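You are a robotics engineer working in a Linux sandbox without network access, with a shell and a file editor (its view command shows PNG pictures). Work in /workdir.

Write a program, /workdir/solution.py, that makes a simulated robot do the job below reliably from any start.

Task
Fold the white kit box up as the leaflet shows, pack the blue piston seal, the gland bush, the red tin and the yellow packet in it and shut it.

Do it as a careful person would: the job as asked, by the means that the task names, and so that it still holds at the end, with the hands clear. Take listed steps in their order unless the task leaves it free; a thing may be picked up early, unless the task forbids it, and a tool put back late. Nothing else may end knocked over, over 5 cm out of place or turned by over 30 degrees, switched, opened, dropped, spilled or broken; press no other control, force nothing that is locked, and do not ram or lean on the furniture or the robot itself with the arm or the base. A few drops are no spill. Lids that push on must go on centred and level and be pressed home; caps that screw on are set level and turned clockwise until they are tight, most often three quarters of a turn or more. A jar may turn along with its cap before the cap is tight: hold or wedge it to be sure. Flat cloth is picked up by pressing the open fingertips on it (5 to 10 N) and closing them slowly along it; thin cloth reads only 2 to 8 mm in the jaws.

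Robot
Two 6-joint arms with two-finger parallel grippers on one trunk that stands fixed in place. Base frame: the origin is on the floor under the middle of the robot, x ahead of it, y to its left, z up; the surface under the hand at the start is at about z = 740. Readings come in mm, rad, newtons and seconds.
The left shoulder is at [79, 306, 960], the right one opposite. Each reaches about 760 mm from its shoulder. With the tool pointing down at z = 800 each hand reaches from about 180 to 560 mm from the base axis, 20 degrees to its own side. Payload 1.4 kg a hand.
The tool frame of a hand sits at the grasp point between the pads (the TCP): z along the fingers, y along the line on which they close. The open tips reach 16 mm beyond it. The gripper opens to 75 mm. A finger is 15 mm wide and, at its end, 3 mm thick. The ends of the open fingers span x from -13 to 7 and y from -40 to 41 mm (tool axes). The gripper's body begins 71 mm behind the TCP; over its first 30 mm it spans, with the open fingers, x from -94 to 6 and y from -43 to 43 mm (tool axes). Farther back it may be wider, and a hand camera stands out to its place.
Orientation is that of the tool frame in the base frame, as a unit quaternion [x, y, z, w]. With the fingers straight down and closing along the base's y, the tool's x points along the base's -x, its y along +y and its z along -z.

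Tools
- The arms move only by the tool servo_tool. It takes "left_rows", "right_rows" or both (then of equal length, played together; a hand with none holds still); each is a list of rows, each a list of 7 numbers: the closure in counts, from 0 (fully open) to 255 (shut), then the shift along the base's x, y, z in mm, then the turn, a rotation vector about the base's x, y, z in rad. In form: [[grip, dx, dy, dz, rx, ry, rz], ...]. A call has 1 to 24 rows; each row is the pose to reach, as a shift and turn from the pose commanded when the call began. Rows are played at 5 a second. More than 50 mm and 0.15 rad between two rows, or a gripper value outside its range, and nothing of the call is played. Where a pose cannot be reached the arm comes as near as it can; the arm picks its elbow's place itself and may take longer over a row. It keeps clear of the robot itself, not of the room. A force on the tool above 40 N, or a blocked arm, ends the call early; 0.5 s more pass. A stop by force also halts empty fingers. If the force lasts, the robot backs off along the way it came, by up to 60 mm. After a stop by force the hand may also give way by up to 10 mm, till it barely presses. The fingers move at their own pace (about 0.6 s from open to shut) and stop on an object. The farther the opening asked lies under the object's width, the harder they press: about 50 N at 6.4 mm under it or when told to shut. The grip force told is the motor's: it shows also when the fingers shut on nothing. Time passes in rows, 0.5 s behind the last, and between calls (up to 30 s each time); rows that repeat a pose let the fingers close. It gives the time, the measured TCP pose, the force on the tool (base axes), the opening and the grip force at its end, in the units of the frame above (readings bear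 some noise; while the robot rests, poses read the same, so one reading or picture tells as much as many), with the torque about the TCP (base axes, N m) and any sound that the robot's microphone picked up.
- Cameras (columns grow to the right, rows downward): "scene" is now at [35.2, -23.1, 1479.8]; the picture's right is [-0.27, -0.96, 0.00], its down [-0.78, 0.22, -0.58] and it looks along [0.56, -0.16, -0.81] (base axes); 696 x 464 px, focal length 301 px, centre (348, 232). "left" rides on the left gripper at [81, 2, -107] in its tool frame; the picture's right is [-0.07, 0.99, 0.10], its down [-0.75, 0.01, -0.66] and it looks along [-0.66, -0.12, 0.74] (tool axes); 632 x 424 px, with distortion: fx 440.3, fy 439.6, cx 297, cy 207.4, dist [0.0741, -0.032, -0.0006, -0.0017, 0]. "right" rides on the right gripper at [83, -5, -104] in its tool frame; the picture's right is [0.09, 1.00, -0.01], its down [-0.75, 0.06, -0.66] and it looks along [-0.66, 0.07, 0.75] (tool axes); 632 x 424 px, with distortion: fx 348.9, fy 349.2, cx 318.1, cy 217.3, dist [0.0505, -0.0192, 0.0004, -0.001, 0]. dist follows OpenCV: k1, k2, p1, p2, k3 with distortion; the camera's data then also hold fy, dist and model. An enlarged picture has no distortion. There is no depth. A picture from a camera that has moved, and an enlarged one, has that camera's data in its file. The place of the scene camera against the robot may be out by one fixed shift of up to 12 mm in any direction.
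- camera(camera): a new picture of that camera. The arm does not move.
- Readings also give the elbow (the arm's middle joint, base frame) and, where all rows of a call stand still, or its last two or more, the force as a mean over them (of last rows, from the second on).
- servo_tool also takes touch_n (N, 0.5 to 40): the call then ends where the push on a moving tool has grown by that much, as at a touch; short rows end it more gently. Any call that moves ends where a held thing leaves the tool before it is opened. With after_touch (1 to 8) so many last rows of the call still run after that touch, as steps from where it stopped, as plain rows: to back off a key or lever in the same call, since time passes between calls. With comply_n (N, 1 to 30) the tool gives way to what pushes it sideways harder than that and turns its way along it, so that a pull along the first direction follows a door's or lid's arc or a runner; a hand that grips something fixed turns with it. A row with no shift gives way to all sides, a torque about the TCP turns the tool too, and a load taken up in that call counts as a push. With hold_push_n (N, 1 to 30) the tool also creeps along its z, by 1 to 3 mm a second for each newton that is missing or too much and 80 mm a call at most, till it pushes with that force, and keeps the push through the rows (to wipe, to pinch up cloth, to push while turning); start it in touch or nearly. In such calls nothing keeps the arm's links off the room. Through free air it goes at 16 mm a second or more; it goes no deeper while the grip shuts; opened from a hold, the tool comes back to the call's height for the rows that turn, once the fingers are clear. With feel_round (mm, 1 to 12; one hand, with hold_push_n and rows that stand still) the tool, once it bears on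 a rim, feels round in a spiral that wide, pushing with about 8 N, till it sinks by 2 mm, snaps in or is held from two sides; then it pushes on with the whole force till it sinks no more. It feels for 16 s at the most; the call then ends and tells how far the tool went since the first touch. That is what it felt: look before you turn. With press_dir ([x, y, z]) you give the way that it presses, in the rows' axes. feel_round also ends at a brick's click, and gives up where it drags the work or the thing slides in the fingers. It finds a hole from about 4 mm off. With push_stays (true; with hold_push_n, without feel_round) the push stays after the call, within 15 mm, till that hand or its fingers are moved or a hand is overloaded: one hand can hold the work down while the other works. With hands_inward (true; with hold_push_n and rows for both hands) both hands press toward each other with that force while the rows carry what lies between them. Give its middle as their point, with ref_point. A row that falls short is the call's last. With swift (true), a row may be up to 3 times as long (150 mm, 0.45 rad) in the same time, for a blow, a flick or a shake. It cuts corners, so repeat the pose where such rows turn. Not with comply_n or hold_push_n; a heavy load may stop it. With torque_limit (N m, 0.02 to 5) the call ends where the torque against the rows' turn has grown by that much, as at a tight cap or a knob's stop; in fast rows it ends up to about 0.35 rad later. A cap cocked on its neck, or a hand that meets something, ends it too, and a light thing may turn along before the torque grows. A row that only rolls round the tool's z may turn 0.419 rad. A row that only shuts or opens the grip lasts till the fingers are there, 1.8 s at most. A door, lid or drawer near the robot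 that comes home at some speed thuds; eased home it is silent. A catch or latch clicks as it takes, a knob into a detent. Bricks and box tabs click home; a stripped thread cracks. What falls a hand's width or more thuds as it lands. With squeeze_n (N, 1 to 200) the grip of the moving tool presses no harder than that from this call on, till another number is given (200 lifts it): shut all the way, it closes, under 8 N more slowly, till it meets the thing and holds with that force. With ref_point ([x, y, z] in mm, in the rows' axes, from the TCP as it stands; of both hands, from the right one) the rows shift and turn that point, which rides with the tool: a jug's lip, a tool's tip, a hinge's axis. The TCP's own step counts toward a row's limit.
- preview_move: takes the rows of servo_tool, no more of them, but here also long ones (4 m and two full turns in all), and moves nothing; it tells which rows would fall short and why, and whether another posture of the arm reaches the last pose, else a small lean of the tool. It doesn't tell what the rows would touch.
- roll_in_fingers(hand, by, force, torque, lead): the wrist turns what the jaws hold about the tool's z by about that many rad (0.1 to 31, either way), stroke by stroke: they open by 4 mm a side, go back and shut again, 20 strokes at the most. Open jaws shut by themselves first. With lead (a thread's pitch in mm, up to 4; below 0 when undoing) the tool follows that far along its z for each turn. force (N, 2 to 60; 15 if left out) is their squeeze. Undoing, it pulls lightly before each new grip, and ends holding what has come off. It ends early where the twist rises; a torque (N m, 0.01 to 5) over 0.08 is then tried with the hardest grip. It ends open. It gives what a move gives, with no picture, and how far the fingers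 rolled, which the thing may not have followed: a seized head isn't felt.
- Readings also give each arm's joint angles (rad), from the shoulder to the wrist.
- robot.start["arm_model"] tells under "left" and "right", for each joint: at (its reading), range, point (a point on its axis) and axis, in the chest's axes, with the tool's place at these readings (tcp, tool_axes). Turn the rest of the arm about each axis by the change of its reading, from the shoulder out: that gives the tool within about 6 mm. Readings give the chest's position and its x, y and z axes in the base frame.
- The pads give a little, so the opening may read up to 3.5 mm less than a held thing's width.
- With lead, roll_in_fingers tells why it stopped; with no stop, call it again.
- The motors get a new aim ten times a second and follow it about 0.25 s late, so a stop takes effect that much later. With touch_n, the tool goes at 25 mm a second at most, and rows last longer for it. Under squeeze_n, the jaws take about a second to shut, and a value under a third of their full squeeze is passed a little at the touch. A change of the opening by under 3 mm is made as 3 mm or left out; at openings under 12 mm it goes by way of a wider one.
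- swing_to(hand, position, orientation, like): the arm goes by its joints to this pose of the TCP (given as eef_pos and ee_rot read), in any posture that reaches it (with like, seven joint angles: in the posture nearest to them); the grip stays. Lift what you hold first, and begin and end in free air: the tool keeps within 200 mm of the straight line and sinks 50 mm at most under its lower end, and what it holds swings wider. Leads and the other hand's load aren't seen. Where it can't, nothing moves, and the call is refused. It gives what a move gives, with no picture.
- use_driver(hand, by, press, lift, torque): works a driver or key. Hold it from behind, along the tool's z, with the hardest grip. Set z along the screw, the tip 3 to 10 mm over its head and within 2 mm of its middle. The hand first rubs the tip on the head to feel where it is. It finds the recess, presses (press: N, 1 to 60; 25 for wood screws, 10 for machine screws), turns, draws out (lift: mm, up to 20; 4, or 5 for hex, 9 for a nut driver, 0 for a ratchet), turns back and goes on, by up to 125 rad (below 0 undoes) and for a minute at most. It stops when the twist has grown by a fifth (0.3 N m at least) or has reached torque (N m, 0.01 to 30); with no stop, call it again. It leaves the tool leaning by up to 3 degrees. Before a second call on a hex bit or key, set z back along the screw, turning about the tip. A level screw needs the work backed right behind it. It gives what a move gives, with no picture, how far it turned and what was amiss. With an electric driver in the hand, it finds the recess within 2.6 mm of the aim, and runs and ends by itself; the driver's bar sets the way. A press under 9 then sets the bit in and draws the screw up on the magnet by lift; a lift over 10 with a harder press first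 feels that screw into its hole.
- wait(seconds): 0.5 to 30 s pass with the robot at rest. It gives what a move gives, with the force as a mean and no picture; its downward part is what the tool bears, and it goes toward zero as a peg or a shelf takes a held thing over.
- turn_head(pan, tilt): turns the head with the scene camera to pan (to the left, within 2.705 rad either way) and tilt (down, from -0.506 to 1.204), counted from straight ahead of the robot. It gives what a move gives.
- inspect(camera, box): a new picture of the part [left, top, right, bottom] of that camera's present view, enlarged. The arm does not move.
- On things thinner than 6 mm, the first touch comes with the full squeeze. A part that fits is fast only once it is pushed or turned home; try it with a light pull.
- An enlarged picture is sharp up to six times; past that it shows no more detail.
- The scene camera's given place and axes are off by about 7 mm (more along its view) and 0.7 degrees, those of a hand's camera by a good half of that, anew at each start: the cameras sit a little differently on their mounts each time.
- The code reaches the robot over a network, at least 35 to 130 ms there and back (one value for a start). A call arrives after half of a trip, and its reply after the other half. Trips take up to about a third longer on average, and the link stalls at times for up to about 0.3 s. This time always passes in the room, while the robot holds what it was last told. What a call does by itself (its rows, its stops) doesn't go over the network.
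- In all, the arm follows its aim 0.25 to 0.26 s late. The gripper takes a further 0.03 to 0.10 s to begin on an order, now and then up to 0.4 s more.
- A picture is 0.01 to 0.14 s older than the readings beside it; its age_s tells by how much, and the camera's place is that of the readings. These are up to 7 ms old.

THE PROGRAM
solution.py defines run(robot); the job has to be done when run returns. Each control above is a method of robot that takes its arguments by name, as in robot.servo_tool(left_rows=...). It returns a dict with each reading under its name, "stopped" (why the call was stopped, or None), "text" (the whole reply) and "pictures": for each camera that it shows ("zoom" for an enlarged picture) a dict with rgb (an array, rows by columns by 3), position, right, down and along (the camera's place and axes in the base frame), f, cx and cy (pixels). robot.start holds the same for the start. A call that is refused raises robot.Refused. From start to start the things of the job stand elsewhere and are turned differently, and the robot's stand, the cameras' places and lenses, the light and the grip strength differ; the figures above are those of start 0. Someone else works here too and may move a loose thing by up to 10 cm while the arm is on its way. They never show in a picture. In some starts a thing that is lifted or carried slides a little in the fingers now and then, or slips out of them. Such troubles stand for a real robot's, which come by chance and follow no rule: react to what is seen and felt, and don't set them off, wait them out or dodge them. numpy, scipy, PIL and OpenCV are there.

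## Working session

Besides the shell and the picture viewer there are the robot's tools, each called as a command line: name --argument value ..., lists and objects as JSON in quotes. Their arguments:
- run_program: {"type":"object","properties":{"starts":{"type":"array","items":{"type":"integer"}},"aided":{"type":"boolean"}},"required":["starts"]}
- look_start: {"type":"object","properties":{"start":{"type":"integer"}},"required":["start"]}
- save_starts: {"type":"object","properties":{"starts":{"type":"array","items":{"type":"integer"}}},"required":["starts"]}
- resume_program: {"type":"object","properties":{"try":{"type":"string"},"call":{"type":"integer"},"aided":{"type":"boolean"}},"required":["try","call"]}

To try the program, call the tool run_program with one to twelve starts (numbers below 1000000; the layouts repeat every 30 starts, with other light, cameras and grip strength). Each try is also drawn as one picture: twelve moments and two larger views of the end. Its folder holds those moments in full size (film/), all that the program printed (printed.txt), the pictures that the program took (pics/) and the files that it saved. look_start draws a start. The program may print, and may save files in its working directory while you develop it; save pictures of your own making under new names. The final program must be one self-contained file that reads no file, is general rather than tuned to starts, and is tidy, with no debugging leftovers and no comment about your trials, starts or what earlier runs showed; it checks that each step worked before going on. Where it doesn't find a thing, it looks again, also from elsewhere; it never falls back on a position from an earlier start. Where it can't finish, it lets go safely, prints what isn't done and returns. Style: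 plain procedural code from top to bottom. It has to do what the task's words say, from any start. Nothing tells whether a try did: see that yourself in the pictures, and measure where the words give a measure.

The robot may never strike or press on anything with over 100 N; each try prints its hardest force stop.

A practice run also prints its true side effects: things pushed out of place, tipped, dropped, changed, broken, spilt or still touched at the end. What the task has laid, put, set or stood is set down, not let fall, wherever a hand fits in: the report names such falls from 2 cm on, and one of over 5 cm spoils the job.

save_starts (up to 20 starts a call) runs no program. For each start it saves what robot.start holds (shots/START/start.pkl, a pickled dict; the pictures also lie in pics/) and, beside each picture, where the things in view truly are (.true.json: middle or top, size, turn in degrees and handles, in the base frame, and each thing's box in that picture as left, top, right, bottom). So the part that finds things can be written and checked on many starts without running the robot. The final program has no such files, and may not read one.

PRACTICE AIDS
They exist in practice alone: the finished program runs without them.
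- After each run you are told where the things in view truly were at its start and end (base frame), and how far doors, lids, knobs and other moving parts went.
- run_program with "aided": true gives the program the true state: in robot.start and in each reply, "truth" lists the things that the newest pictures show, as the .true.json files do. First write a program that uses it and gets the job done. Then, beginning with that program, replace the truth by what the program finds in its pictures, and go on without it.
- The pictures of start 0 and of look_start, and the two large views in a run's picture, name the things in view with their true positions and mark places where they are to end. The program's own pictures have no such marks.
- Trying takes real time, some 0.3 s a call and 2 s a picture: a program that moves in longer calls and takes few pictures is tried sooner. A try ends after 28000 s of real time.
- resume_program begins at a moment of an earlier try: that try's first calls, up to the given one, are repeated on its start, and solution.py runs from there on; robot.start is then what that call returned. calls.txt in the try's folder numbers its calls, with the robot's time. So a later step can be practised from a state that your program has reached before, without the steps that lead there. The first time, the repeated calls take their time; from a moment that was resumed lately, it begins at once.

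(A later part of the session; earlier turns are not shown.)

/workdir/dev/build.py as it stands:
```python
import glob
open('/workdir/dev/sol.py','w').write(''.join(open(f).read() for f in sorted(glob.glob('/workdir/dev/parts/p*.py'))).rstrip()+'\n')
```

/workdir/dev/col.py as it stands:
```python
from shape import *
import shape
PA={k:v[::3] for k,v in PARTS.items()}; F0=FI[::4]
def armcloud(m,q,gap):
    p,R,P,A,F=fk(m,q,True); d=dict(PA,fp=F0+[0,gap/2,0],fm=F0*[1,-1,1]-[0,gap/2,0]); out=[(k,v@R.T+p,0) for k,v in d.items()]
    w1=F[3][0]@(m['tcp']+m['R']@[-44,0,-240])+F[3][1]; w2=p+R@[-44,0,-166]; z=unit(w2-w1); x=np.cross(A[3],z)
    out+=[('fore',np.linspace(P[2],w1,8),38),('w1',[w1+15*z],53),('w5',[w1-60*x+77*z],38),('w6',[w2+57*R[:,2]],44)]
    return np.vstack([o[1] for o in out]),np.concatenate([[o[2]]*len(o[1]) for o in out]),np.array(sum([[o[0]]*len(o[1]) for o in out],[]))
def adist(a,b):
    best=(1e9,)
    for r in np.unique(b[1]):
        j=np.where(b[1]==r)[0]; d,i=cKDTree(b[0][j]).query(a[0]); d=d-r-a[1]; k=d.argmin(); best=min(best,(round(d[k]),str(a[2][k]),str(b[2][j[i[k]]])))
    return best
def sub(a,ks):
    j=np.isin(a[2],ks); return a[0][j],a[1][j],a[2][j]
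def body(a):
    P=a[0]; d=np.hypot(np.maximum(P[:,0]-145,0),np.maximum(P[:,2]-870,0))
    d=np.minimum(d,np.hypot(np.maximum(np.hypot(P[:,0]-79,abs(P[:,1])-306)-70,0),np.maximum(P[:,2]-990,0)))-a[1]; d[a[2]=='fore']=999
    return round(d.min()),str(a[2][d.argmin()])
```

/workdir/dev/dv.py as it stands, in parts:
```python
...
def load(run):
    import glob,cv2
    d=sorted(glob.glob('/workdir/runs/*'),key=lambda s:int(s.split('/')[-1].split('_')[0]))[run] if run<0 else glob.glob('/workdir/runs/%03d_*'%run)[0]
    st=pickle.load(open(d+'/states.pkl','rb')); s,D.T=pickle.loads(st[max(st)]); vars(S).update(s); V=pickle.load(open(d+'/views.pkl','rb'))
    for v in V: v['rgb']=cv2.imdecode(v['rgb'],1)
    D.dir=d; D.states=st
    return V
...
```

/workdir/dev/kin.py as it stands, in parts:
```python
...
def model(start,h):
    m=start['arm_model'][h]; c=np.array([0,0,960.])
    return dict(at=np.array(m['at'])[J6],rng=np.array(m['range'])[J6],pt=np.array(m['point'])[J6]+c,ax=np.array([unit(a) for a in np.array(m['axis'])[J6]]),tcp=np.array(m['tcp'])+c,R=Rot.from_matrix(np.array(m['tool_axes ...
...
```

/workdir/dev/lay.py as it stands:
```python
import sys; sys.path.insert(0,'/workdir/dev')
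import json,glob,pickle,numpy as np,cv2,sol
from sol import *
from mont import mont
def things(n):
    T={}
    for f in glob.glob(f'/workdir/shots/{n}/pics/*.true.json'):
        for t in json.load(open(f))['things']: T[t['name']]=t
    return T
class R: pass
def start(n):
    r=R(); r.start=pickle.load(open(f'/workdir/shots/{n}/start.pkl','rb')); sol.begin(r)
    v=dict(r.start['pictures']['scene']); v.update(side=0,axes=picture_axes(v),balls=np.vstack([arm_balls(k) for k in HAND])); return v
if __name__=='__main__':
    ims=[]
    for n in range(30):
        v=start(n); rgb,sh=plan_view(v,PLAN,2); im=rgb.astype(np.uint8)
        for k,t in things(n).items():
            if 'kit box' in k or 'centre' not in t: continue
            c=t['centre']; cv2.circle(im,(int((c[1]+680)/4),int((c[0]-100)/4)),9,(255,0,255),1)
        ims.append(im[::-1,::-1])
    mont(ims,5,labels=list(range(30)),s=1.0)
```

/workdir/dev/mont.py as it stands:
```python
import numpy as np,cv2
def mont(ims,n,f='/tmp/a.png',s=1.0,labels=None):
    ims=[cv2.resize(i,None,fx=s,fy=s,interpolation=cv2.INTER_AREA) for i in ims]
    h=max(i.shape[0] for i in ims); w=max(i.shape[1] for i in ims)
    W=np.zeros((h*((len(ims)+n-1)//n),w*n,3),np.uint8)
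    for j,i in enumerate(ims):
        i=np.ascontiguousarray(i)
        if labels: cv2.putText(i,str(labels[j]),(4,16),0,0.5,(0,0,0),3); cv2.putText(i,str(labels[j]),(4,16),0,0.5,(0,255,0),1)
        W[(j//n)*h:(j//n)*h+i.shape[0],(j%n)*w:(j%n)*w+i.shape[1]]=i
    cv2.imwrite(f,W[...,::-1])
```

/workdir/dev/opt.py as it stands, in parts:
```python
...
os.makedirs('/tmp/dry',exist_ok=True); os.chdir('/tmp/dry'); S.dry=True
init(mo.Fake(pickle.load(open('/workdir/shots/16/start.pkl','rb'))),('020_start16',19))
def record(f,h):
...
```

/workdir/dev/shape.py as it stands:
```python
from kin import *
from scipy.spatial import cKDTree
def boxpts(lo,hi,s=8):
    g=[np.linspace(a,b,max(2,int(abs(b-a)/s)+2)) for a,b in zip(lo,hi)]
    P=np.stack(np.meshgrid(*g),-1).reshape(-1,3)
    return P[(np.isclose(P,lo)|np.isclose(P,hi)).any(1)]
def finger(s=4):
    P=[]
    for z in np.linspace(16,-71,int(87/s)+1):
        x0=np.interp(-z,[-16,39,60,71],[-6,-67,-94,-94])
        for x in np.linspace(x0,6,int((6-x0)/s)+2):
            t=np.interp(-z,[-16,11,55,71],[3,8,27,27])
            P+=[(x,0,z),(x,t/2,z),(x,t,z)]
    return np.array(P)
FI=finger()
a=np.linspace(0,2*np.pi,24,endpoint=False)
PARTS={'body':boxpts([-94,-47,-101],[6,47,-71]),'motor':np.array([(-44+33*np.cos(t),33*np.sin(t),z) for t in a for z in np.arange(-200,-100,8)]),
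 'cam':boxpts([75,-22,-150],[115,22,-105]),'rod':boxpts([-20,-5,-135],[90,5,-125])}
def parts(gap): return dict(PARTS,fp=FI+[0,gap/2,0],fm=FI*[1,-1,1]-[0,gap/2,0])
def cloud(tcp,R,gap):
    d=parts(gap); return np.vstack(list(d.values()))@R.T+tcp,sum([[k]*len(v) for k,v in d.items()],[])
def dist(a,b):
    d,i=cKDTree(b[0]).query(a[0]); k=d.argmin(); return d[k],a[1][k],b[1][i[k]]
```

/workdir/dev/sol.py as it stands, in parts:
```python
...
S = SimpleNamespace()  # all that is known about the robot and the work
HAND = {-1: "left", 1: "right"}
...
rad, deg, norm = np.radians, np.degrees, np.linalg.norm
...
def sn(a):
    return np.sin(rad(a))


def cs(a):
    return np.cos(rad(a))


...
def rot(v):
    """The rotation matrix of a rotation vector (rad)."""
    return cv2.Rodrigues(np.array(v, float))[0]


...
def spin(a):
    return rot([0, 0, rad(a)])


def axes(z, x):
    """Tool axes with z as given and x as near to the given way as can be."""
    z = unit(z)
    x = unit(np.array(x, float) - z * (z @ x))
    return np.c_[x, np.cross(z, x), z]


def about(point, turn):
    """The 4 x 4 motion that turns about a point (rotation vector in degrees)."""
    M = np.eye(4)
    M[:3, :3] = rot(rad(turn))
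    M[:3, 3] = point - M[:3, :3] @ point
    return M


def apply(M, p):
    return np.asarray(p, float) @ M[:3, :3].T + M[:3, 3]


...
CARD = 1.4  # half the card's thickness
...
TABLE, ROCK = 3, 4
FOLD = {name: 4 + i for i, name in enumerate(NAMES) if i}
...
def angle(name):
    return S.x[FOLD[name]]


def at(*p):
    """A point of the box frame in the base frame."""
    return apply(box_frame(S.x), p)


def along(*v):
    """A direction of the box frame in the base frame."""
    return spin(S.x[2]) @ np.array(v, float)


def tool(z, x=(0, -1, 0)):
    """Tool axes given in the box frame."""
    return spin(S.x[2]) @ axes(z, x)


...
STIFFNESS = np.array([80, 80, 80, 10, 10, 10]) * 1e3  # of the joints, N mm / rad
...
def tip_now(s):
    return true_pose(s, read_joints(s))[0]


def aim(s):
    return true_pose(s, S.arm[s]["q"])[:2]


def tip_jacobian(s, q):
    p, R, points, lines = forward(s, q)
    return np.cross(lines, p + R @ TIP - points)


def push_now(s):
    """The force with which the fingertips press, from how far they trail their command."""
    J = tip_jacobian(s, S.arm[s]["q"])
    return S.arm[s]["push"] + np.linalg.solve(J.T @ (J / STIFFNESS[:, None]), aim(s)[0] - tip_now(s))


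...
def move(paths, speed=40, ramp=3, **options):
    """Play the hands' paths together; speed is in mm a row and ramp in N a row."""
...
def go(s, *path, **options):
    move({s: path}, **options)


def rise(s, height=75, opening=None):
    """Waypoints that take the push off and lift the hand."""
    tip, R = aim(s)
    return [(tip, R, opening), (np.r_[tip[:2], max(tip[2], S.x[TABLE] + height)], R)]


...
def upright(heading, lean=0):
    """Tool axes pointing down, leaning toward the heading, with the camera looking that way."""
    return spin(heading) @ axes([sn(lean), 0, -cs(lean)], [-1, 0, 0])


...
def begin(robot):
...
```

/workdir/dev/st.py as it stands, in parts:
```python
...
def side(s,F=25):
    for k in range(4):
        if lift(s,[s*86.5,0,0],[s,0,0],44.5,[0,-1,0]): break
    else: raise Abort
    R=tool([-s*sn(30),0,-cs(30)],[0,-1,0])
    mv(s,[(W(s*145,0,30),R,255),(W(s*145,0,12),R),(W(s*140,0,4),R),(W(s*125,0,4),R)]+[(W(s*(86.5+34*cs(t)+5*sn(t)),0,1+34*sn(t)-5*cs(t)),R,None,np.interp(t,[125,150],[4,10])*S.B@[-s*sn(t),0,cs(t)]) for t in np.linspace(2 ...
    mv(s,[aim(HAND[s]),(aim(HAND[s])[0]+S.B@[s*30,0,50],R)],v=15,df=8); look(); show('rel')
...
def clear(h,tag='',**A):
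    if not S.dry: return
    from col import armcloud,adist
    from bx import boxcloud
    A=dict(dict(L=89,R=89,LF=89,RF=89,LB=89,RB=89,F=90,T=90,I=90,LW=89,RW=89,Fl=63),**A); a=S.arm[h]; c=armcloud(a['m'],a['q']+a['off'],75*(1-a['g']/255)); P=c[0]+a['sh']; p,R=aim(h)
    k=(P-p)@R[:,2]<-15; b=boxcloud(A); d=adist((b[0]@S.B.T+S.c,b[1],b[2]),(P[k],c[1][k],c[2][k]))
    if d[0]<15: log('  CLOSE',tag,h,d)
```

View /tmp/a.png

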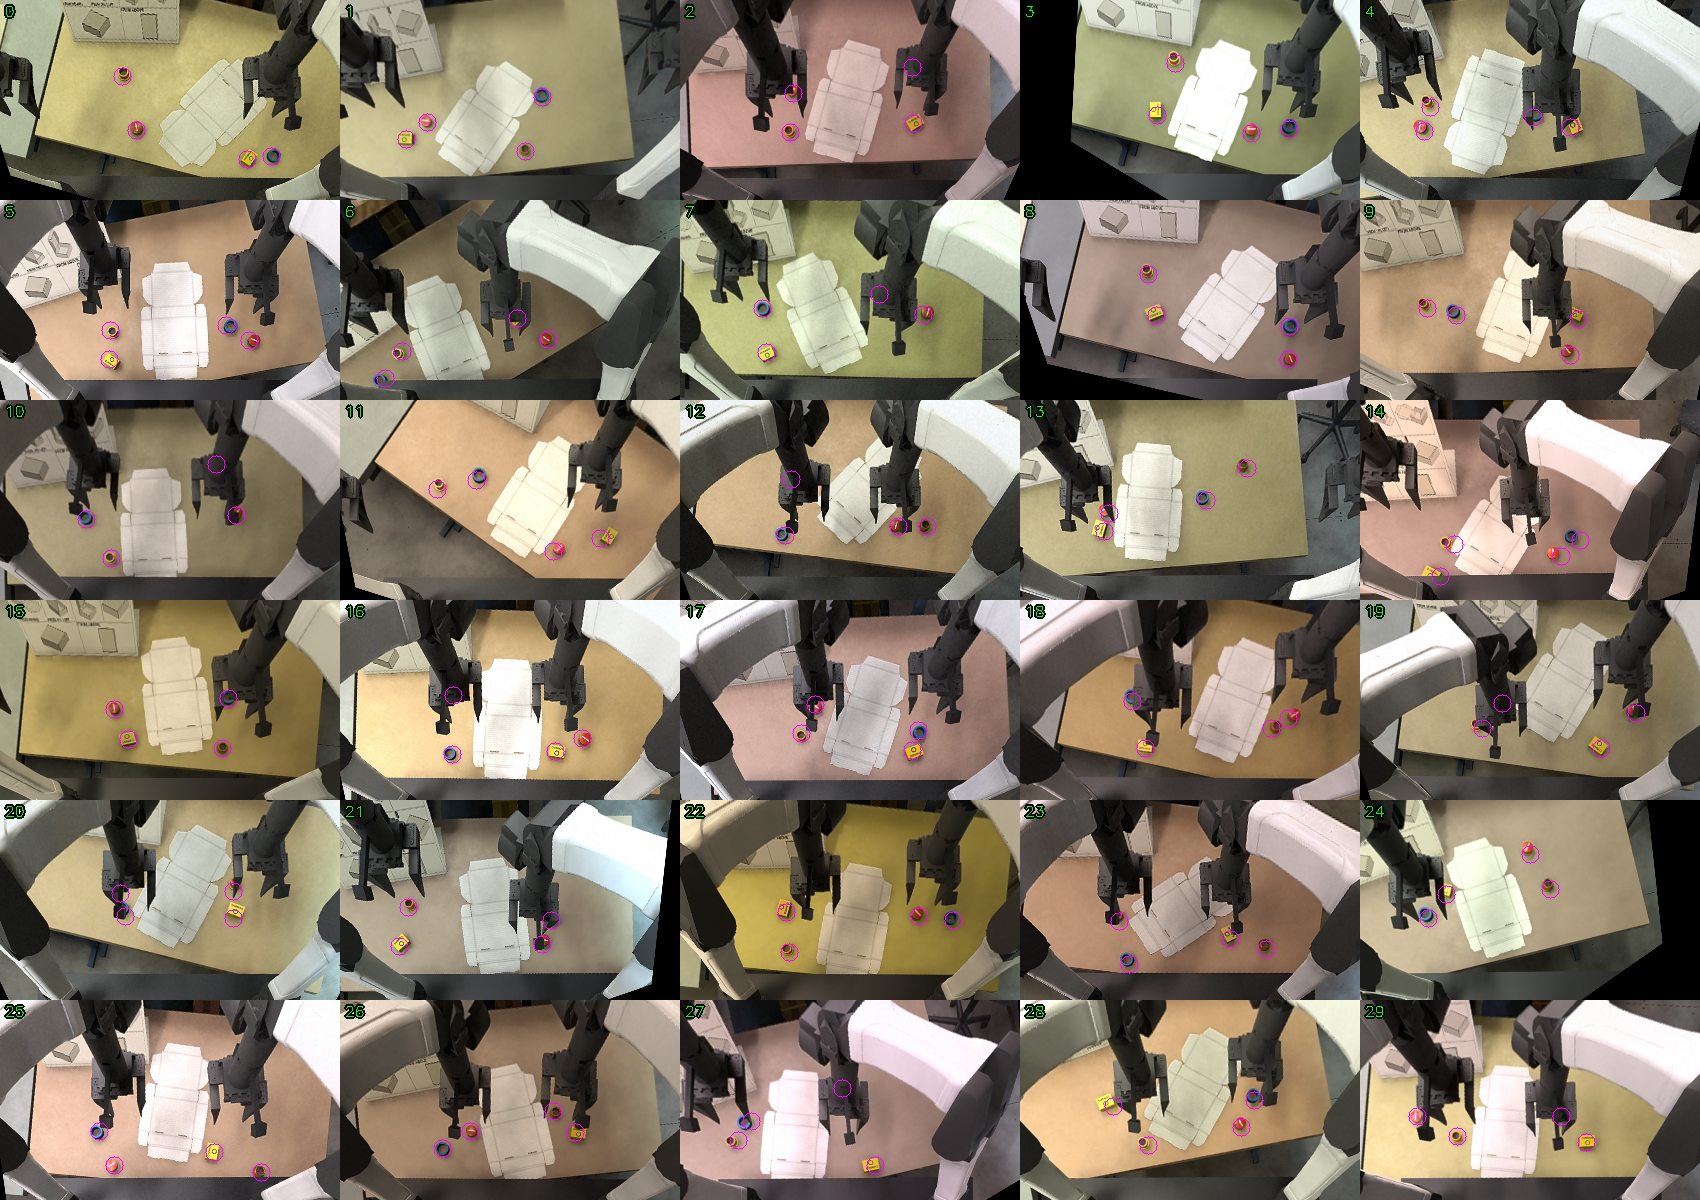

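```bash
cd /workdir && python3 - <<'E'
import sys; sys.path.insert(0,'dev')
from lay import *
for n in range(30):
    T=things(n); b=T['white kit box']
    print(n,[int(x) for x in b['centre'][:2]+[b['yaw']]],*[(k.split()[-1][0],*[int(x) for x in T[k]['centre'][:2]]) for k in ['blue piston seal','gland bush','red tin','yellow packet'] if k in T],[(k,T[k]['centre'],T[k]['size'],T[k]['yaw']) for k in T if 'leaf' in k])
print([k for k in T if 'kit box' not in k])
E
```

```text
0 [483, -205, 46] ('s', 273, -408) ('b', 595, 189) ('t', 376, 134) ('p', 263, -309) []
1 [375, 127, -125] ('s', 511, -131) ('b', 295, -61) ('t', 409, 330) ('p', 342, 415) []
2 [435, 24, -105] ('s', 628, -249) ('b', 371, 238) ('t', 526, 227) ('p', 407, -253) []
3 [428, -78, -111] ('s', 380, -400) ('b', 646, 59) ('t', 365, -248) ('p', 439, 130) []
4 [497, 154, 73] ('s', 431, -16) ('b', 471, 398) ('t', 373, 420) ('p', 388, -164) []
5 [364, -9, -87] ('s', 398, -228) ('b', 378, 236) ('t', 339, -319) ('p', 260, 240) []
6 [310, 225, -68] ('s', 187, 499) ('b', 292, 428) ('t', 342, -155) ('p', 426, -30) []
7 [395, 98, -67] ('s', 466, 350) ('b', 522, -118) ('t', 441, -296) ('p', 288, 335) []
8 [431, -130, -125] ('s', 392, -398) ('b', 601, 164) ('t', 261, -395) ('p', 437, 134) []
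9 [419, 44, -111] ('s', 437, 294) ('b', 467, 411) ('t', 279, -161) ('p', 423, -193) []
10 [329, 61, -87] ('s', 423, 333) ('b', 264, 235) ('t', 439, -266) ('p', 643, -187) []
11 [448, -66, -123] ('s', 576, 135) ('b', 542, 288) ('t', 295, -173) ('p', 344, -364) []
12 [499, -54, -133] ('s', 356, 259) ('b', 395, -311) ('t', 392, -195) ('p', 583, 235) []
13 [424, 150, -95] ('s', 497, -66) ('b', 626, -230) ('t', 446, 320) ('p', 374, 341) []
14 [331, 111, -123] ('s', 339, -203) ('b', 321, 300) ('t', 272, -127) ('p', 195, 356) []
15 [458, -31, -83] ('s', 506, -234) ('b', 306, -209) ('t', 461, 220) ('p', 341, 167) []
16 [361, 7, -92] ('s', 283, 229) ('b', 517, 226) ('t', 344, -291) ('p', 295, -184) []
17 [394, -47, -108] ('s', 377, -275) ('b', 367, 194) ('t', 480, 137) ('p', 298, -251) []
18 [430, -151, -111] ('s', 495, 230) ('b', 384, -326) ('t', 427, -393) ('p', 304, 177) []
19 [507, -129, -120] ('s', 487, 108) ('b', 387, 191) ('t', 445, -426) ('p', 306, -287) []
20 [472, -26, -118] ('s', 434, 179) ('b', 535, -256) ('t', 524, 199) ('p', 427, -255) []
21 [364, 62, -83] ('s', 416, -168) ('b', 471, 407) ('t', 321, -132) ('p', 315, 441) []
22 [340, -20, -100] ('s', 418, -414) ('b', 289, 243) ('t', 433, -277) ('p', 449, 254) []
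23 [424, 54, -146] ('s', 240, 243) ('b', 301, -307) ('t', 413, 280) ('p', 341, -161) []
24 [436, 140, -72] ('s', 426, 407) ('b', 540, -82) ('t', 683, -3) ('p', 521, 332) []
25 [433, -24, -99] ('s', 372, 281) ('b', 211, -367) ('t', 239, 223) ('p', 290, -177) []
26 [349, -24, -77] ('s', 304, 270) ('b', 452, -175) ('t', 375, 156) ('p', 368, -263) []
27 [329, 198, -95] ('s', 412, 395) ('b', 337, 446) ('t', 546, 29) ('p', 238, -103) []
28 [477, -7, -119] ('s', 497, -257) ('b', 319, 165) ('t', 390, -206) ('p', 473, 305) []
29 [344, 98, -95] ('s', 433, -125) ('b', 354, 290) ('t', 433, 451) ('p', 329, -226) []
['blue piston seal', 'gland bush', 'red tin', 'yellow packet']
```

```bash
cd /workdir && cat > dev/parts/p5.py <<'E'


# ---------------------------------------------------------------- folding the tray

FLEX = .35  # by how much the fingertips give beyond what the motors read, mm / N


def hold(s, x, y, force, out=31, ahead=12, turn=25):
    """Pin the card to the table with shut fingertips."""
    R = tool([-s * sn(out), sn(ahead), -cs(out)], [s * sn(turn), -cs(turn), 0])
    go(s, *rise(s), *[(at(x, y, z), R, 0) for z in (75, 20, 10, 4)], (at(x, y, 4), R, 0, -force * Z), ramp=5)


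def park(*hands):
    move({s: rise(s) + [(at(s * 190, -20, 100), tool(-Z))] for s in hands}, ramp=5)


def lift_edge(s, crease, out, length, camera, inward, upward, top):
    """Break a crease: press a finger's pad against the panel's cut edge and wipe it upward."""
    out, crease = along(*out), at(*crease)
    R = axes(-out * sn(15) - Z * cs(15), along(*camera))
    origin = crease - 10 * R[:, 1] * np.sign(R[:, 1] @ out)
    edge = origin + out * length
    path = rise(s) + [(edge + 12 * out + 75 * Z, R, 20)] if norm((aim(s)[0] - edge)[:2]) > 40 else []
    path += [(edge + 10 * out + z * Z, R, 20) for z in (20, 12, 6)] + [(edge + 7 * out, R)]
    path += [(edge + d * out, R, 20, -f * out - 3 * Z) for d, f in [(7, 0), (5, 0), (0, 2), (0, 4), (0, 6), (0, 8), (0, 8)]]
    path += [(edge, R, 20, -inward * out - 5 * Z)]
    for a in np.r_[0, 0:top + 1:4]:
        Q = rot(np.cross(out, Z) * rad(a))
        path.append((origin + Q @ out * length, R, 20, Q @ (upward * min(1, a / 11.5) * Z - inward * out)))
    tip, Q, push = *aim(-s), S.arm[-s]["push"]
    move({s: path, -s: [(tip, Q, None, push - (p[3] * [.4, .4, 0] if len(p) > 3 else 0)) for p in path]})
    move({s: [(path[-1][0] + 8 * out, R), (edge + 20 * out + (length * sn(top) + 8) * Z, R)],
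          -s: [(tip, Q, None, push)]}, ramp=6)


def crank(s, crease, y, radius, fold, R, force):
    """Push a raised panel round its crease as far as it goes and press it flat, so that it springs back upright."""
    def arc(a, f, way):
        push = f * along(-s * sn(way), 0, cs(way))
        return at(s * (crease + radius * cs(a) + 5 * sn(a)), y, 1 + radius * sn(a) - 5 * cs(a)) + .3 * push, R, 0, push

    needed = 2
    for _ in range(16):
        go(s, arc(fold + 18, needed, fold + 12), speed=6, ramp=4)
        push = push_now(s)
        x, _, z = (tip_now(s) - .3 * push - at(s * crease, y, 1)) @ spin(S.x[2])
        fold = deg(np.arctan2(z, s * x) + 5 / np.hypot(x, z)) % 360
        needed = np.clip(push @ along(-s * sn(fold), 0, cs(fold)), 0, 16)
        if fold > 150:
            break
    go(s, arc(fold + 10, needed + 3, fold + 15), *[arc(170, force, 180)] * 2, ramp=5)
    go(s, arc(fold, 0, 0), (arc(fold, 0, 0)[0] + along(s * 30, 0, 50), R), speed=15, ramp=8)


def fold_side(s):
    R = tool([-s * sn(28), 0, -cs(28)])
    go(s, *[(at(s * x, 0, z), R, 0) for x, z in [(145, 30), (145, 12), (140, 4), (125, 4), (119, 11)]])
    crank(s, 86.5, 0, 34, 30, R, 25)


def fold_ear(s, end):
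    """Sweep an ear in round its upright crease; end is -1 at the front and +1 at the back."""
    path, radius = [], 43 + end
    for a in np.linspace(-68, 172, 16):
        lean = np.interp(a, [40, 130], [.36, 0])
        R = tool([-s * lean, sn(20), -cs(20)]) if end > 0 else \
            tool([-s * lean, 0, -1], [s * sn(np.interp(a, [-45, 40], [50, 35])), cs(35), 0])
        path.append((at(s * (90 - radius * sn(a)), end * (71 + radius * cs(a)), 14), R, 0,
                     (a > 0) * 1.5 * along(-s * cs(a), -end * sn(a), 0)))
    go(s, *rise(s), (path[0][0] + 60 * Z, path[0][1], 0))
    go(s, *path, speed=20)
    go(s, (path[-2][0], R), (path[-3][0] + 60 * Z, R), speed=20)


def nudge_side(s):
    R = tool([-s * sn(25), 0, -cs(25)])
    go(s, *rise(s), *[(at(s * x, 0, z), R, 0, along(-s * f, 0, 0)) for x, z, f in [
        (135, 75, 0), (135, 22, 0), (110, 25, 0), (90, 28, 2), (90, 28, 2), (110, 35, 0), (135, 75, 0)]], speed=25)


def raise_front(s):
    """Scoop up the inner wall, grip it and carry it up, which sets the front wall's crease."""
    def pose(front, lean):
        return (at(s * 25, -74 - 45 * cs(front) - 18 * sn(lean), 45 * sn(front) + 18 * cs(lean)),
                tool([-s * .4, sn(lean), -cs(lean)], [s, 0, 0]))

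    tip, R = pose(0, 20)
    go(s, (at(s * 25, -152, 70), R, 60), (at(s * 25, -152, 17), R), (at(s * 25, -140, 17), R, 45),
       (tip, R, 20), (tip, R, 8), speed=20)
    go(s, *[(tip, R, 0)] * 2)
    go(s, *[(*pose(front, lean), 0, 5 * along(0, sn(front), cs(front)))
            for front, lean in [(20, 20), (40, 17), (60, 10), (88, 0), (88, 0)]], speed=6)
    tip = pose(60, 0)[0]
    go(s, pose(88, 0), (tip, pose(0, 10)[1], 30), (tip + 50 * Z, R), speed=15)


def roll_front(s):
    """Roll the inner wall over the ears with one finger and take the double wall loosely between the jaws."""
    def on_inner(folds, off):
        a = np.cumsum(folds)
        return -74 - cs(a) @ [45, 6.9, 33] - off * sn(a[2]), sn(a) @ [45, 6.9, 33] - off * cs(a[2])

    def pose(yz, opening, lean):
        R = tool([-s * .35, sn(lean), -cs(lean)], [s, 0, 0])
        return at(s * 45, *yz) + s * R[:, 1] * opening / 2, R, opening

    start = _, top, inner = [angle(name) for name in ("front", "top", "inner")]
    go(s, *rise(s, 110), pose((on_inner(start, 22)[0], 110), 0, 20),
       *[pose(on_inner(start, off), 0, 20) for off in (22, 15, 8)], speed=20)
    extra = 0 * Z
    for folds, off, opening, lean, push in [
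            ((62, top + 3, inner), 6, 0, 20, (.7, 0)), ((76, top + 5, inner), 6, 0, 20, (.7, 0)),
            ((84, top + 10, inner + 3), 5, 0, 20, (1, -1)), ((90, top + 20, inner + 5), 4, 15, 18, (1, -2)),
            ((90, 70, 7), 3, 50, 14, (1, -3)), ((90, 88, 10), 2, 55, 10, (0, -5)), ((90, 100, 15), 2, 55, 8, (-1, -6)),
            ((90, 103, 28), 1, 45, 6, (-2, -7)), ((90, 100, 43), 0, 30, 4, (0, -7))]:
        tip, R, _ = pose(on_inner(folds, off), opening, lean)
        push = along(0, *push) + extra
        go(s, (tip + .4 * push, R, opening, push), speed=8)
        extra = extra + .5 * stiffness(s) @ along(*(aim(s)[0] - tip_now(s)) @ spin(S.x[2]) * [0, 1, 1])
        extra *= 3 / max(3, norm(extra))
    for opening in (22, 16, 11, 6):
        width = max(opening, 9.7)
        go(s, *[(*pose((width - 75.4, 11), width, 2)[:2], opening, -4 * Z)] * 2)


def latch_front(s):
    """Press on the wall's top with the other hand and pinch its foot till the tabs click."""
    R, (tip, Q), before = tool([s * sn(22), sn(5), -cs(22)], [-s * sn(5), -cs(5), 0]), aim(s), S.clicks
    go(-s, *rise(-s), (at(-s * 60, -69, 70), R), (at(-s * 60, -69, 52), R), (at(-s * 60, -69, 47), R, 0, -24 * Z),
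       speed=20, ramp=6)
    for squeeze, down in [(9, 10), (13, 14), (18, 20)]:
        if S.clicks < before + 2:
            go(s, *[(tip, Q, 0, -down * Z)] * 6, squeeze_n=squeeze)
    go(s, *[(tip, Q, 0, -6 * Z)] * 4, squeeze_n=5)
    go(s, *[(tip, Q, 40)] * 2, squeeze_n=200)
    park(-s)
    return S.clicks - before
E
cat > dev/parts/p6.py <<'E'


# ---------------------------------------------------------------- folding the lid


def lid_frame(back, lid=0, wing=0, flap=0, s=1, tipped=0):
    """The motion, in the box frame, of the lid, a wing or the flap; the box may be tipped up on its front edge."""
    return about([0, -75, 0], [tipped, 0, 0]) @ about([0, 74, CARD], [back, 0, 0]) \
        @ about([0, 119.1, CARD], [lid, 0, 0]) @ about([s * 82.1, 0, CARD], [0, -s * wing, 0]) \
        @ about([0, 257.6, CARD], [flap, 0, 0])


def from_side(s, M, x, y, slant, opening, off=0, push=0, dip=0):
    """A waypoint with the jaws round a panel (moved by M) from its side."""
    R = M[:3, :3] @ rot(rad([0, -s * dip, 0])) @ axes([-s * cs(slant), -sn(slant), 0], [0, -1, 0])
    return at(*apply(M, [s * x, y, CARD + off])), spin(S.x[2]) @ R, opening, push * along(*M[:3, 2])


def tip_box(s, place):
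    """Take the box by its front wall, tip it up on that edge and draw it back to the place."""
    def pose(tipped, up=0):
        M = about([0, -75, 0], [tipped, 0, 0])
        return at(*apply(M, [s * 45, -70.5, 18])) + up * Z, spin(S.x[2]) @ M[:3, :3] @ axes([-s * .35, 0, -1], [s, 0, 0])

    go(s, (*pose(0), 30))
    go(s, *[(*pose(0), 0)] * 6, squeeze_n=20)
    lifted = pose(15, 6)
    S.x[:3] = place
    go(s, lifted, pose(15, 6), pose(15), (*pose(15), 0, -3 * Z), speed=20)


def raise_lid(s):
    """Get a finger under the tipped box's wing, then lift the lid while the other hand pins the floor."""
    path = [from_side(s, lid_frame(-3, tipped=15), x, 195, -10, 50, 5, dip=20) for x in (150, 125, 92)]
    go(s, *rise(s, 110), (path[0][0] + 60 * Z, *path[0][1:]), *path, speed=25)
    go(s, from_side(s, lid_frame(0, tipped=15), 92, 195, -10, 20, 8, dip=15))
    tip, R = aim(-s)
    go(-s, *[(tip, R, 35)] * 3, (tip + 70 * Z, R), squeeze_n=200)
    hold(-s, -s * 32, -15, 20, 30, 5, 70)
    go(s, *[from_side(s, lid_frame(back), 92, 195, slant, 20, 8, push, dip) for back, slant, push, dip in [
        (35, -10, 2.5, 10), (50, 0, 2.5, 5), (70, 12, 2, 0), (92, 25, 1.5, 0), (92, 25, 1.5, 0)]], speed=12)


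def twist_wings(s):
    """Grip both wings and bend them up against each other."""
    def pose(k, back, wing, opening=0, x=100):
        return from_side(k, lid_frame(back, wing=wing, s=k), x, 195, 20, opening)

    go(s, from_side(s, lid_frame(62), 100, 195, 20, 20, 5), *[pose(s, 62, 0)] * 3, speed=15)
    path = [from_side(-s, lid_frame(62), x, 195, slant, 50, dip=dip) for x, slant, dip in [(160, 5, 20), (125, 10, 15), (100, 20, 0)]]
    go(-s, *rise(-s, 80), (at(-s * 170, 40, 130), path[0][1], 50), *path, *[pose(-s, 62, 0)] * 3, speed=25)
    move({k: [pose(k, 62 - wing / 8, wing) for wing in (15, 30, 45, 55)] for k in HAND})
    for bent in (s, -s):
        for steps in (np.linspace(0, 1, 6), np.linspace(1, 0, 6)):
            move({k: [pose(k, 55, 55 + u * (69 if k == bent else -24)) for u in steps] for k in HAND})
    move({k: [pose(k, 52, 58), *[pose(k, 52, 58, 25)] * 2, pose(k, 52, 58, 25, 150)] for k in HAND})


def twist_flap(s):
    path = [from_side(s, lid_frame(angle("back")), x, 278, 0, 60, dip=25) for x in (140, 100, 45)]
    go(s, (at(s * 160, 100, 190), path[0][1], 60), *path, speed=25)
    go(s, *[from_side(s, lid_frame(back), x, 278, slant, 24, 8, push, dip) for back, x, slant, push, dip in [
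        (60, 45, 10, .5, 18), (75, 42, 25, .8, 8), (88, 40, 40, .8, 0), (90, 38, 48, .8, 0)]], speed=15)
    go(s, *[from_side(s, lid_frame(90), 38, 277, 48, 0)] * 3)
    go(s, *[from_side(s, lid_frame(90 - 42 * u, flap=125 * u), 38, 277, 48, 0) for u in np.linspace(0, 1, 9)])
    go(s, *[from_side(s, lid_frame(50, flap=flap), 38, y, 48, opening) for flap, y, opening in [
        (100, 277, 0), (75, 277, 0), (75, 277, 25), (75, 277, 25), (75, 325, 25)]])


def on_lid(s, back, off=2):
    return at(*apply(lid_frame(back), [s * 20, 180, CARD + off])), tool([-s * sn(28), sn(16), -cs(28)]), 0


def lay_lid(s):
    """Press the lid down on the table; the tray rocks up behind it."""
    back = angle("back")
    go(s, *rise(s, 150), (at(s * 100, 60, 170), *on_lid(s, 0)[1:]), on_lid(s, back, 70), on_lid(s, back, 25),
       *[on_lid(s, b) for b in np.linspace(back + 3, 0, 5)], (*on_lid(s, 0), -15 * Z), speed=15, ramp=5)


def let_lid_up(s):
    back = angle("back")
    go(s, *[on_lid(s, b) for b in np.linspace(0, back + 3, 5)], on_lid(s, back, 70),
       (at(s * 160, 100, 170), on_lid(s, 0)[1]), speed=15, ramp=5)


def fold_wing(s):
    R = tool([-s * sn(32), sn(20), -cs(32)])
    go(s, *rise(s, 150), (at(s * 160, 160, 150), R, 0), *[(at(s * x, 200, z), R) for x, z in [(145, 30), (140, 16), (125, 16), (108, 16)]])
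    crank(s, 82.1, 200, 26, 42, R, 15)
    go(s, (at(s * 160, 160, 120), R), (at(s * 220, 60, 150), R))


def set_tray_down(s):
    def pose(rock, z=4):
        return at(*apply(about([0, 74, 0], [-rock, 0, 0]), [s * 20, 15, z])), R, 0

    R, rock = tool([-s * sn(20), 0, -cs(20)], [s * sn(30), -cs(30), 0]), S.x[ROCK]
    go(s, *rise(s, 150), (pose(rock)[0] + 110 * Z, R, 0), pose(rock, 20), speed=25)
    go(s, *[pose(a) for a in np.linspace(rock, 0, 5)], (*pose(0), -8 * Z), speed=6)
E
cat > dev/parts/p7.py <<'E'


# ---------------------------------------------------------------- packing and shutting


def shut_lid(s):
    """Swing the lid over with open jaws round its front corner, tuck the flap in and press it home."""
    def pose(back, lid, y, lean, opening, push=(0, 0), shift=(0, 0)):
        R = spin(S.x[2]) @ rot(rad([lean, 0, 0])) @ axes([-s * sn(36), 0, -cs(36)], [s, 0, 0])
        tip = apply(lid_frame(back, lid), [s * 20, y, 0]) + [0, *shift] - opening / 2 * np.array([0, cs(lean), sn(lean)])
        return at(*tip), R, opening, along(0, *push)

    back, R = angle("back"), tool([s * sn(40), 0, -cs(40)], [s, -.45, 0])
    go(-s, *rise(-s, 120), (at(-s * 150, -70, 120), R, 0), *[(at(-s * 70, -70, z), R) for z in (90, 58, 47)],
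       (at(-s * 70, -70, 47), R, 0, -14 * Z), speed=25)
    go(s, *rise(s, 190), pose(back, 0, 258, 15, 65, shift=(15, 60)), pose(back, 0, 258, 10, 65, shift=(15, -20)), speed=25)
    for step in [(55, 0, 258, 5, 65, (-.5, 0), (0, -20)), (75, 0, 258, 0, 65, (-.7, 0), (0, -20)),
                 (90, 3, 236, 0, 65, (-1, 0)), (90, 20, 236, 0, 65, (-1.5, -1.5)), (90, 40, 236, 0, 65, (-.5, -1.5)),
                 (90, 62, 236, 0, 65, (0, -1.3))]:
        go(s, pose(*step), speed=12)
    go(-s, aim(-s), (at(-s * 90, -70, 70), R), (at(-s * 170, -50, 110), R), speed=20, ramp=5)
    R = tool([s * sn(35), -.1, -cs(35)], [-s, 0, 0])
    stop = at(s * 20, 83, 32)
    go(-s, (at(-s * 160, 115, 110), R), (at(-s * 40, 115, 70), R), (at(s * 20, 110, 32), R), (stop, R), speed=25)
    for lid, y, lean, opening, push in [
            (62, 232, 0, 48, (0, -1.3)), (64, 220, 2, 48, (3, -1.3)), (66, 208, 4, 48, (8, -1.3)),
            (74, 208, 12, 48, (8, -2)), (81, 208, 19, 48, (8, -2.5)), (81, 212, 14, 48, (0, -2.5)), (83, 212, 0, 65, (0, -4))]:
        move({s: [pose(90, lid, y, lean, opening, push)], -s: [(stop, R, 0, along(0, -push[0], 0))]}, speed=6)
    for force in (8, 16):
        move({s: [pose(90, 90, 212, -3, 65, (0, -force))] * 2, -s: [(stop, R, 0, along(0, -force / 3, 0))]}, speed=6)
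    go(-s, (at(s * 20, 110, 32), R), (at(-s * 160, 115, 150), R))
    go(s, *rise(s, 130))
E
python3 - <<'E'
import re
p='/workdir/dev/parts/p1.py'; s=open(p).read()
s=s.replace('''def push_now(s):
    """The force with which the fingertips press, from how far they trail their command."""
    J = tip_jacobian(s, S.arm[s]["q"])
    return S.arm[s]["push"] + np.linalg.solve(J.T @ (J / STIFFNESS[:, None]), aim(s)[0] - tip_now(s))
''','''def stiffness(s):
    J = tip_jacobian(s, S.arm[s]["q"])
    return np.linalg.inv(J.T @ (J / STIFFNESS[:, None]))


def push_now(s):
    """The force with which the fingertips press, from how far they trail their command."""
    return S.arm[s]["push"] + stiffness(s) @ (aim(s)[0] - tip_now(s))
''')
open(p,'w').write(s)
E
python3 dev/build.py
cat > dev/dr.py <<'E'
"""dry runs of the new lib"""
import sys,pickle,traceback; sys.path.insert(0,'/workdir/dev')
import numpy as np, sol
from sol import *
from col import armcloud,adist,sub,body
np.set_printoptions(precision=1,suppress=True,linewidth=220)
W=[]
def oldm(s): m=S.model[s]; return dict(at=m['at'],pt=m['point'],ax=m['axis'],tcp=m['tcp'],R=m['R'])
def check(rows,every=3):
    tag=[x.name for x in traceback.extract_stack() if x.filename.endswith('sol.py') and x.name not in('go','move')][-1:]
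    for i in sorted(set(range(0,len(rows),every))|{len(rows)-1}):
        st=rows[i]; qc={s:a['q']+tip_jacobian(s,a['q'])@a['push']/STIFFNESS for s,a in st.items()}
        C=[[armcloud(oldm(s),q[s],st[s]['gap']) for s in HAND] for q in ({s:st[s]['q'] for s in HAND},qc)]; ks=['w1','w5','w6','cam','fore']
        for kind,lim,v in [('real',15,adist(*C[0])),('cmd',18,adist(sub(C[1][0],ks),sub(C[1][1],ks))),('body',24,min(body(c) for c in C[1])),
            ('joint',1,min((round(deg(np.minimum(qc[s]-S.model[s]['range'][0],S.model[s]['range'][1]-qc[s]))[j]),s,j) for s in HAND for j in range(6)))]:
            if v[0]<lim: W.append((''.join(tag),kind,v,i))
def report():
    B={}
    for t,k,v,i in W: B[t,k]=min(B.get((t,k),v+(i,)),v+(i,))
    W.clear(); return ' ; '.join('%s %s %s'%(t,k,','.join(map(str,v))) for (t,k),v in B.items())
class Fake:
    def __init__(s): s.start=pickle.load(open('/workdir/shots/16/start.pkl','rb')); s.t=0
    def __getattr__(s,k):
        def f(**a):
            s.t+=.7+.2*len(a.get('left_rows',a.get('right_rows',[]))); return dict(s.start,stopped=None,text='')
        return f
_plan=sol.plan; _rj=sol.read_joints
def cplan(*a):
    r=_plan(*a); check(r); return r
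def setup():
    sol.read_joints=_rj; sol.begin(Fake()); sol.read_joints=lambda s:S.arm[s]['q']; sol.plan=cplan
def attempt(f):
    try: f()
    except Stuck as e: W.append(([x.name for x in traceback.extract_tb(e.__traceback__) if x.name not in('go','move','plan','cplan')][-1],'IK',(str(e)[4:5],str(e).split('reach')[1]),0))
    return report()
def front_lift(s): lift_edge(s,(s*48,-74,0),(0,-1,0),96,(s,0,0),13,3.5,28)
def tray():
    for s in (-1,1):
        hold(-s,-s*15,0,28); lift_edge(s,(s*86.5,0,0),(s,0,0),44.5,(0,-1,0),15,6.5,40); fold_side(s)
        if s<0: park(1)
    for s in (1,-1):
        hold(-s,-s*33,-15,16,turn=0); fold_ear(s,-1); fold_ear(s,1); nudge_side(s); park(-1)
def front(s=-1):
    hold(-s,-s*4,28,25,ahead=3); front_lift(s); raise_front(s); S.x[[FOLD['front'],FOLD['top']]]=43,25; roll_front(s); latch_front(s)
def lid(s=1):
    S.x[FOLD['back']]=35; go(-s,(at(-s*45,-70,90),tool([s*.35,0,-1],[-s,0,0]))); tip_box(-s,S.x[:3]); raise_lid(s); twist_wings(s); hold(s,s*32,-15,20,30,5,70); twist_flap(-s)
def wings():
    S.x[FOLD['back']]=35; S.x[ROCK]=33
    lay_lid(1); fold_wing(-1); let_lid_up(1); park(1); lay_lid(-1); fold_wing(1); let_lid_up(-1); park(-1); set_tray_down(1)
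def shut(s=-1): S.x[FOLD['back']]=35; shut_lid(s)
def test(f,pose):
    setup(); S.x[:3]=pose; sol.plan=_plan
    try: park(-1,1)
    except Stuck: return 'park'
    sol.plan=cplan; return attempt(f)
E
cat > /tmp/t.py <<'E'
import sys; sys.path.insert(0,'/workdir/dev')
from dr import *
import time
for f,xs in [(tray,(380,400,416,437,455)),(front,(410,425,437,460,480)),(lid,(315,335,355,375)),(wings,(315,335,355,375)),(shut,(315,335,355,375))]:
    for x in xs: t=time.time(); print(f.__name__,x,test(f,(x,0,-90)),'| sim %.0f real %.0f'%(S.robot.t,time.time()-t),flush=True)
E
python3 /tmp/t.py
```

```text
tray 380 fold_ear body 19,body,6 | sim 130 real 1
tray 400  | sim 130 real 1
tray 416  | sim 130 real 1
tray 437  | sim 130 real 1
tray 455  | sim 130 real 1
front 410 lift_edge body 16,body,3 ; raise_front body 23,body,0 | sim 63 real 1
front 425  | sim 63 real 1
front 437  | sim 63 real 1
front 460  | sim 63 real 1
front 480  | sim 63 real 1
lid 315 tip_box body 11,body,5 ; raise_lid body 11,body,0 ; twist_flap joint 0,-1,3,16 | sim 72 real 1
lid 335  | sim 73 real 1
lid 355  | sim 73 real 1
lid 375  | sim 73 real 1
wings 315  | sim 79 real 1
wings 335  | sim 79 real 1
wings 355  | sim 79 real 1
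wings 375  | sim 79 real 1
shut 315  | sim 51 real 0
shut 335  | sim 51 real 0
shut 355  | sim 51 real 0
shut 375  | sim 51 real 0
```

```bash
cd /workdir && cat > /tmp/t.py <<'E'
import sys,os; sys.path.insert(0,'/workdir/dev')
os.environ['OMP_NUM_THREADS']='1'; os.environ['OPENBLAS_NUM_THREADS']='1'
from dr import *
from multiprocessing import Pool
F=dict(tray=tray,front=front,lid=lid,wings=wings,shut=shut)
def one(a):
    r=test(F[a[0]],a[1:])
    return '.' if not r else 'K' if 'IK' in r or r=='park' else 'b' if ' body ' in r else 'j' if 'joint' in r else 'c'
if __name__=='__main__':
  with Pool(2) as P:
    for f,xs in [('tray',(410,435,460)),('front',(435,460,485)),('lid',(345,385,425)),('wings',(345,385,425)),('shut',(345,385,425))]:
        print(f,xs,'cols yaw -120..-70')
        for y in (-140,-100,-50,0,60):
            print('%5d'%y,*[''.join(P.map(one,[(f,x,y,w) for w in (-120,-110,-100,-90,-80,-70)])) for x in xs],flush=True)
E
time python3 /tmp/t.py
```

```text
tray (410, 435, 460) cols yaw -120..-70
 -140 KKKKKK KKKKKK KKKKKK
 -100 KK.KKK KK.KKK KKKKKK
  -50 KK..KK KK.jKK KKjKKK
    0 KKK.KK KKK.KK KKK.KK
   60 KKKj.K KKKK.K KKKKKK
front (435, 460, 485) cols yaw -120..-70
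 -140 KK..cK KKKccK KKKccK
 -100 K...cb KK.ccc KKKccc
  -50 Kb..cb KK..cc KK..cK
    0 bb..cb K...cc KK..KK
   60 bb...K K...KK Kj..KK
lid (345, 385, 425) cols yaw -120..-70
 -140 KKKKKK KKKKKK KKKKKK
 -100 KKKKKK KKKKKK KKKKKK
  -50 KKKKKK KKKKKK KKKKKK
    0 KKK.KK KKK.KK KKKKKK
   60 KKKKKK KKKKKK KKKKKK
wings (345, 385, 425) cols yaw -120..-70
 -140 KKK... KKKK.K KKKKKK
 -100 KKK... KKKK.K KKKKKK
  -50 KK.... KKK..K KKKKKK
    0 Kb...b KK...K KKK.KK
   60 K....K KK..KK KKKKKK
shut (345, 385, 425) cols yaw -120..-70
 -140 KKKKKK KKKKKK KKKKKK
 -100 KKK.KK KKKKKK KKKKKK
  -50 KKK..K KKKKKK KKKKKK
    0 KK...K KKK.KK KKKKKK
   60 KK...K KK..KK KKKKKK
real	1m38.308s
user	2m56.663s
sys	0m0.434s
```

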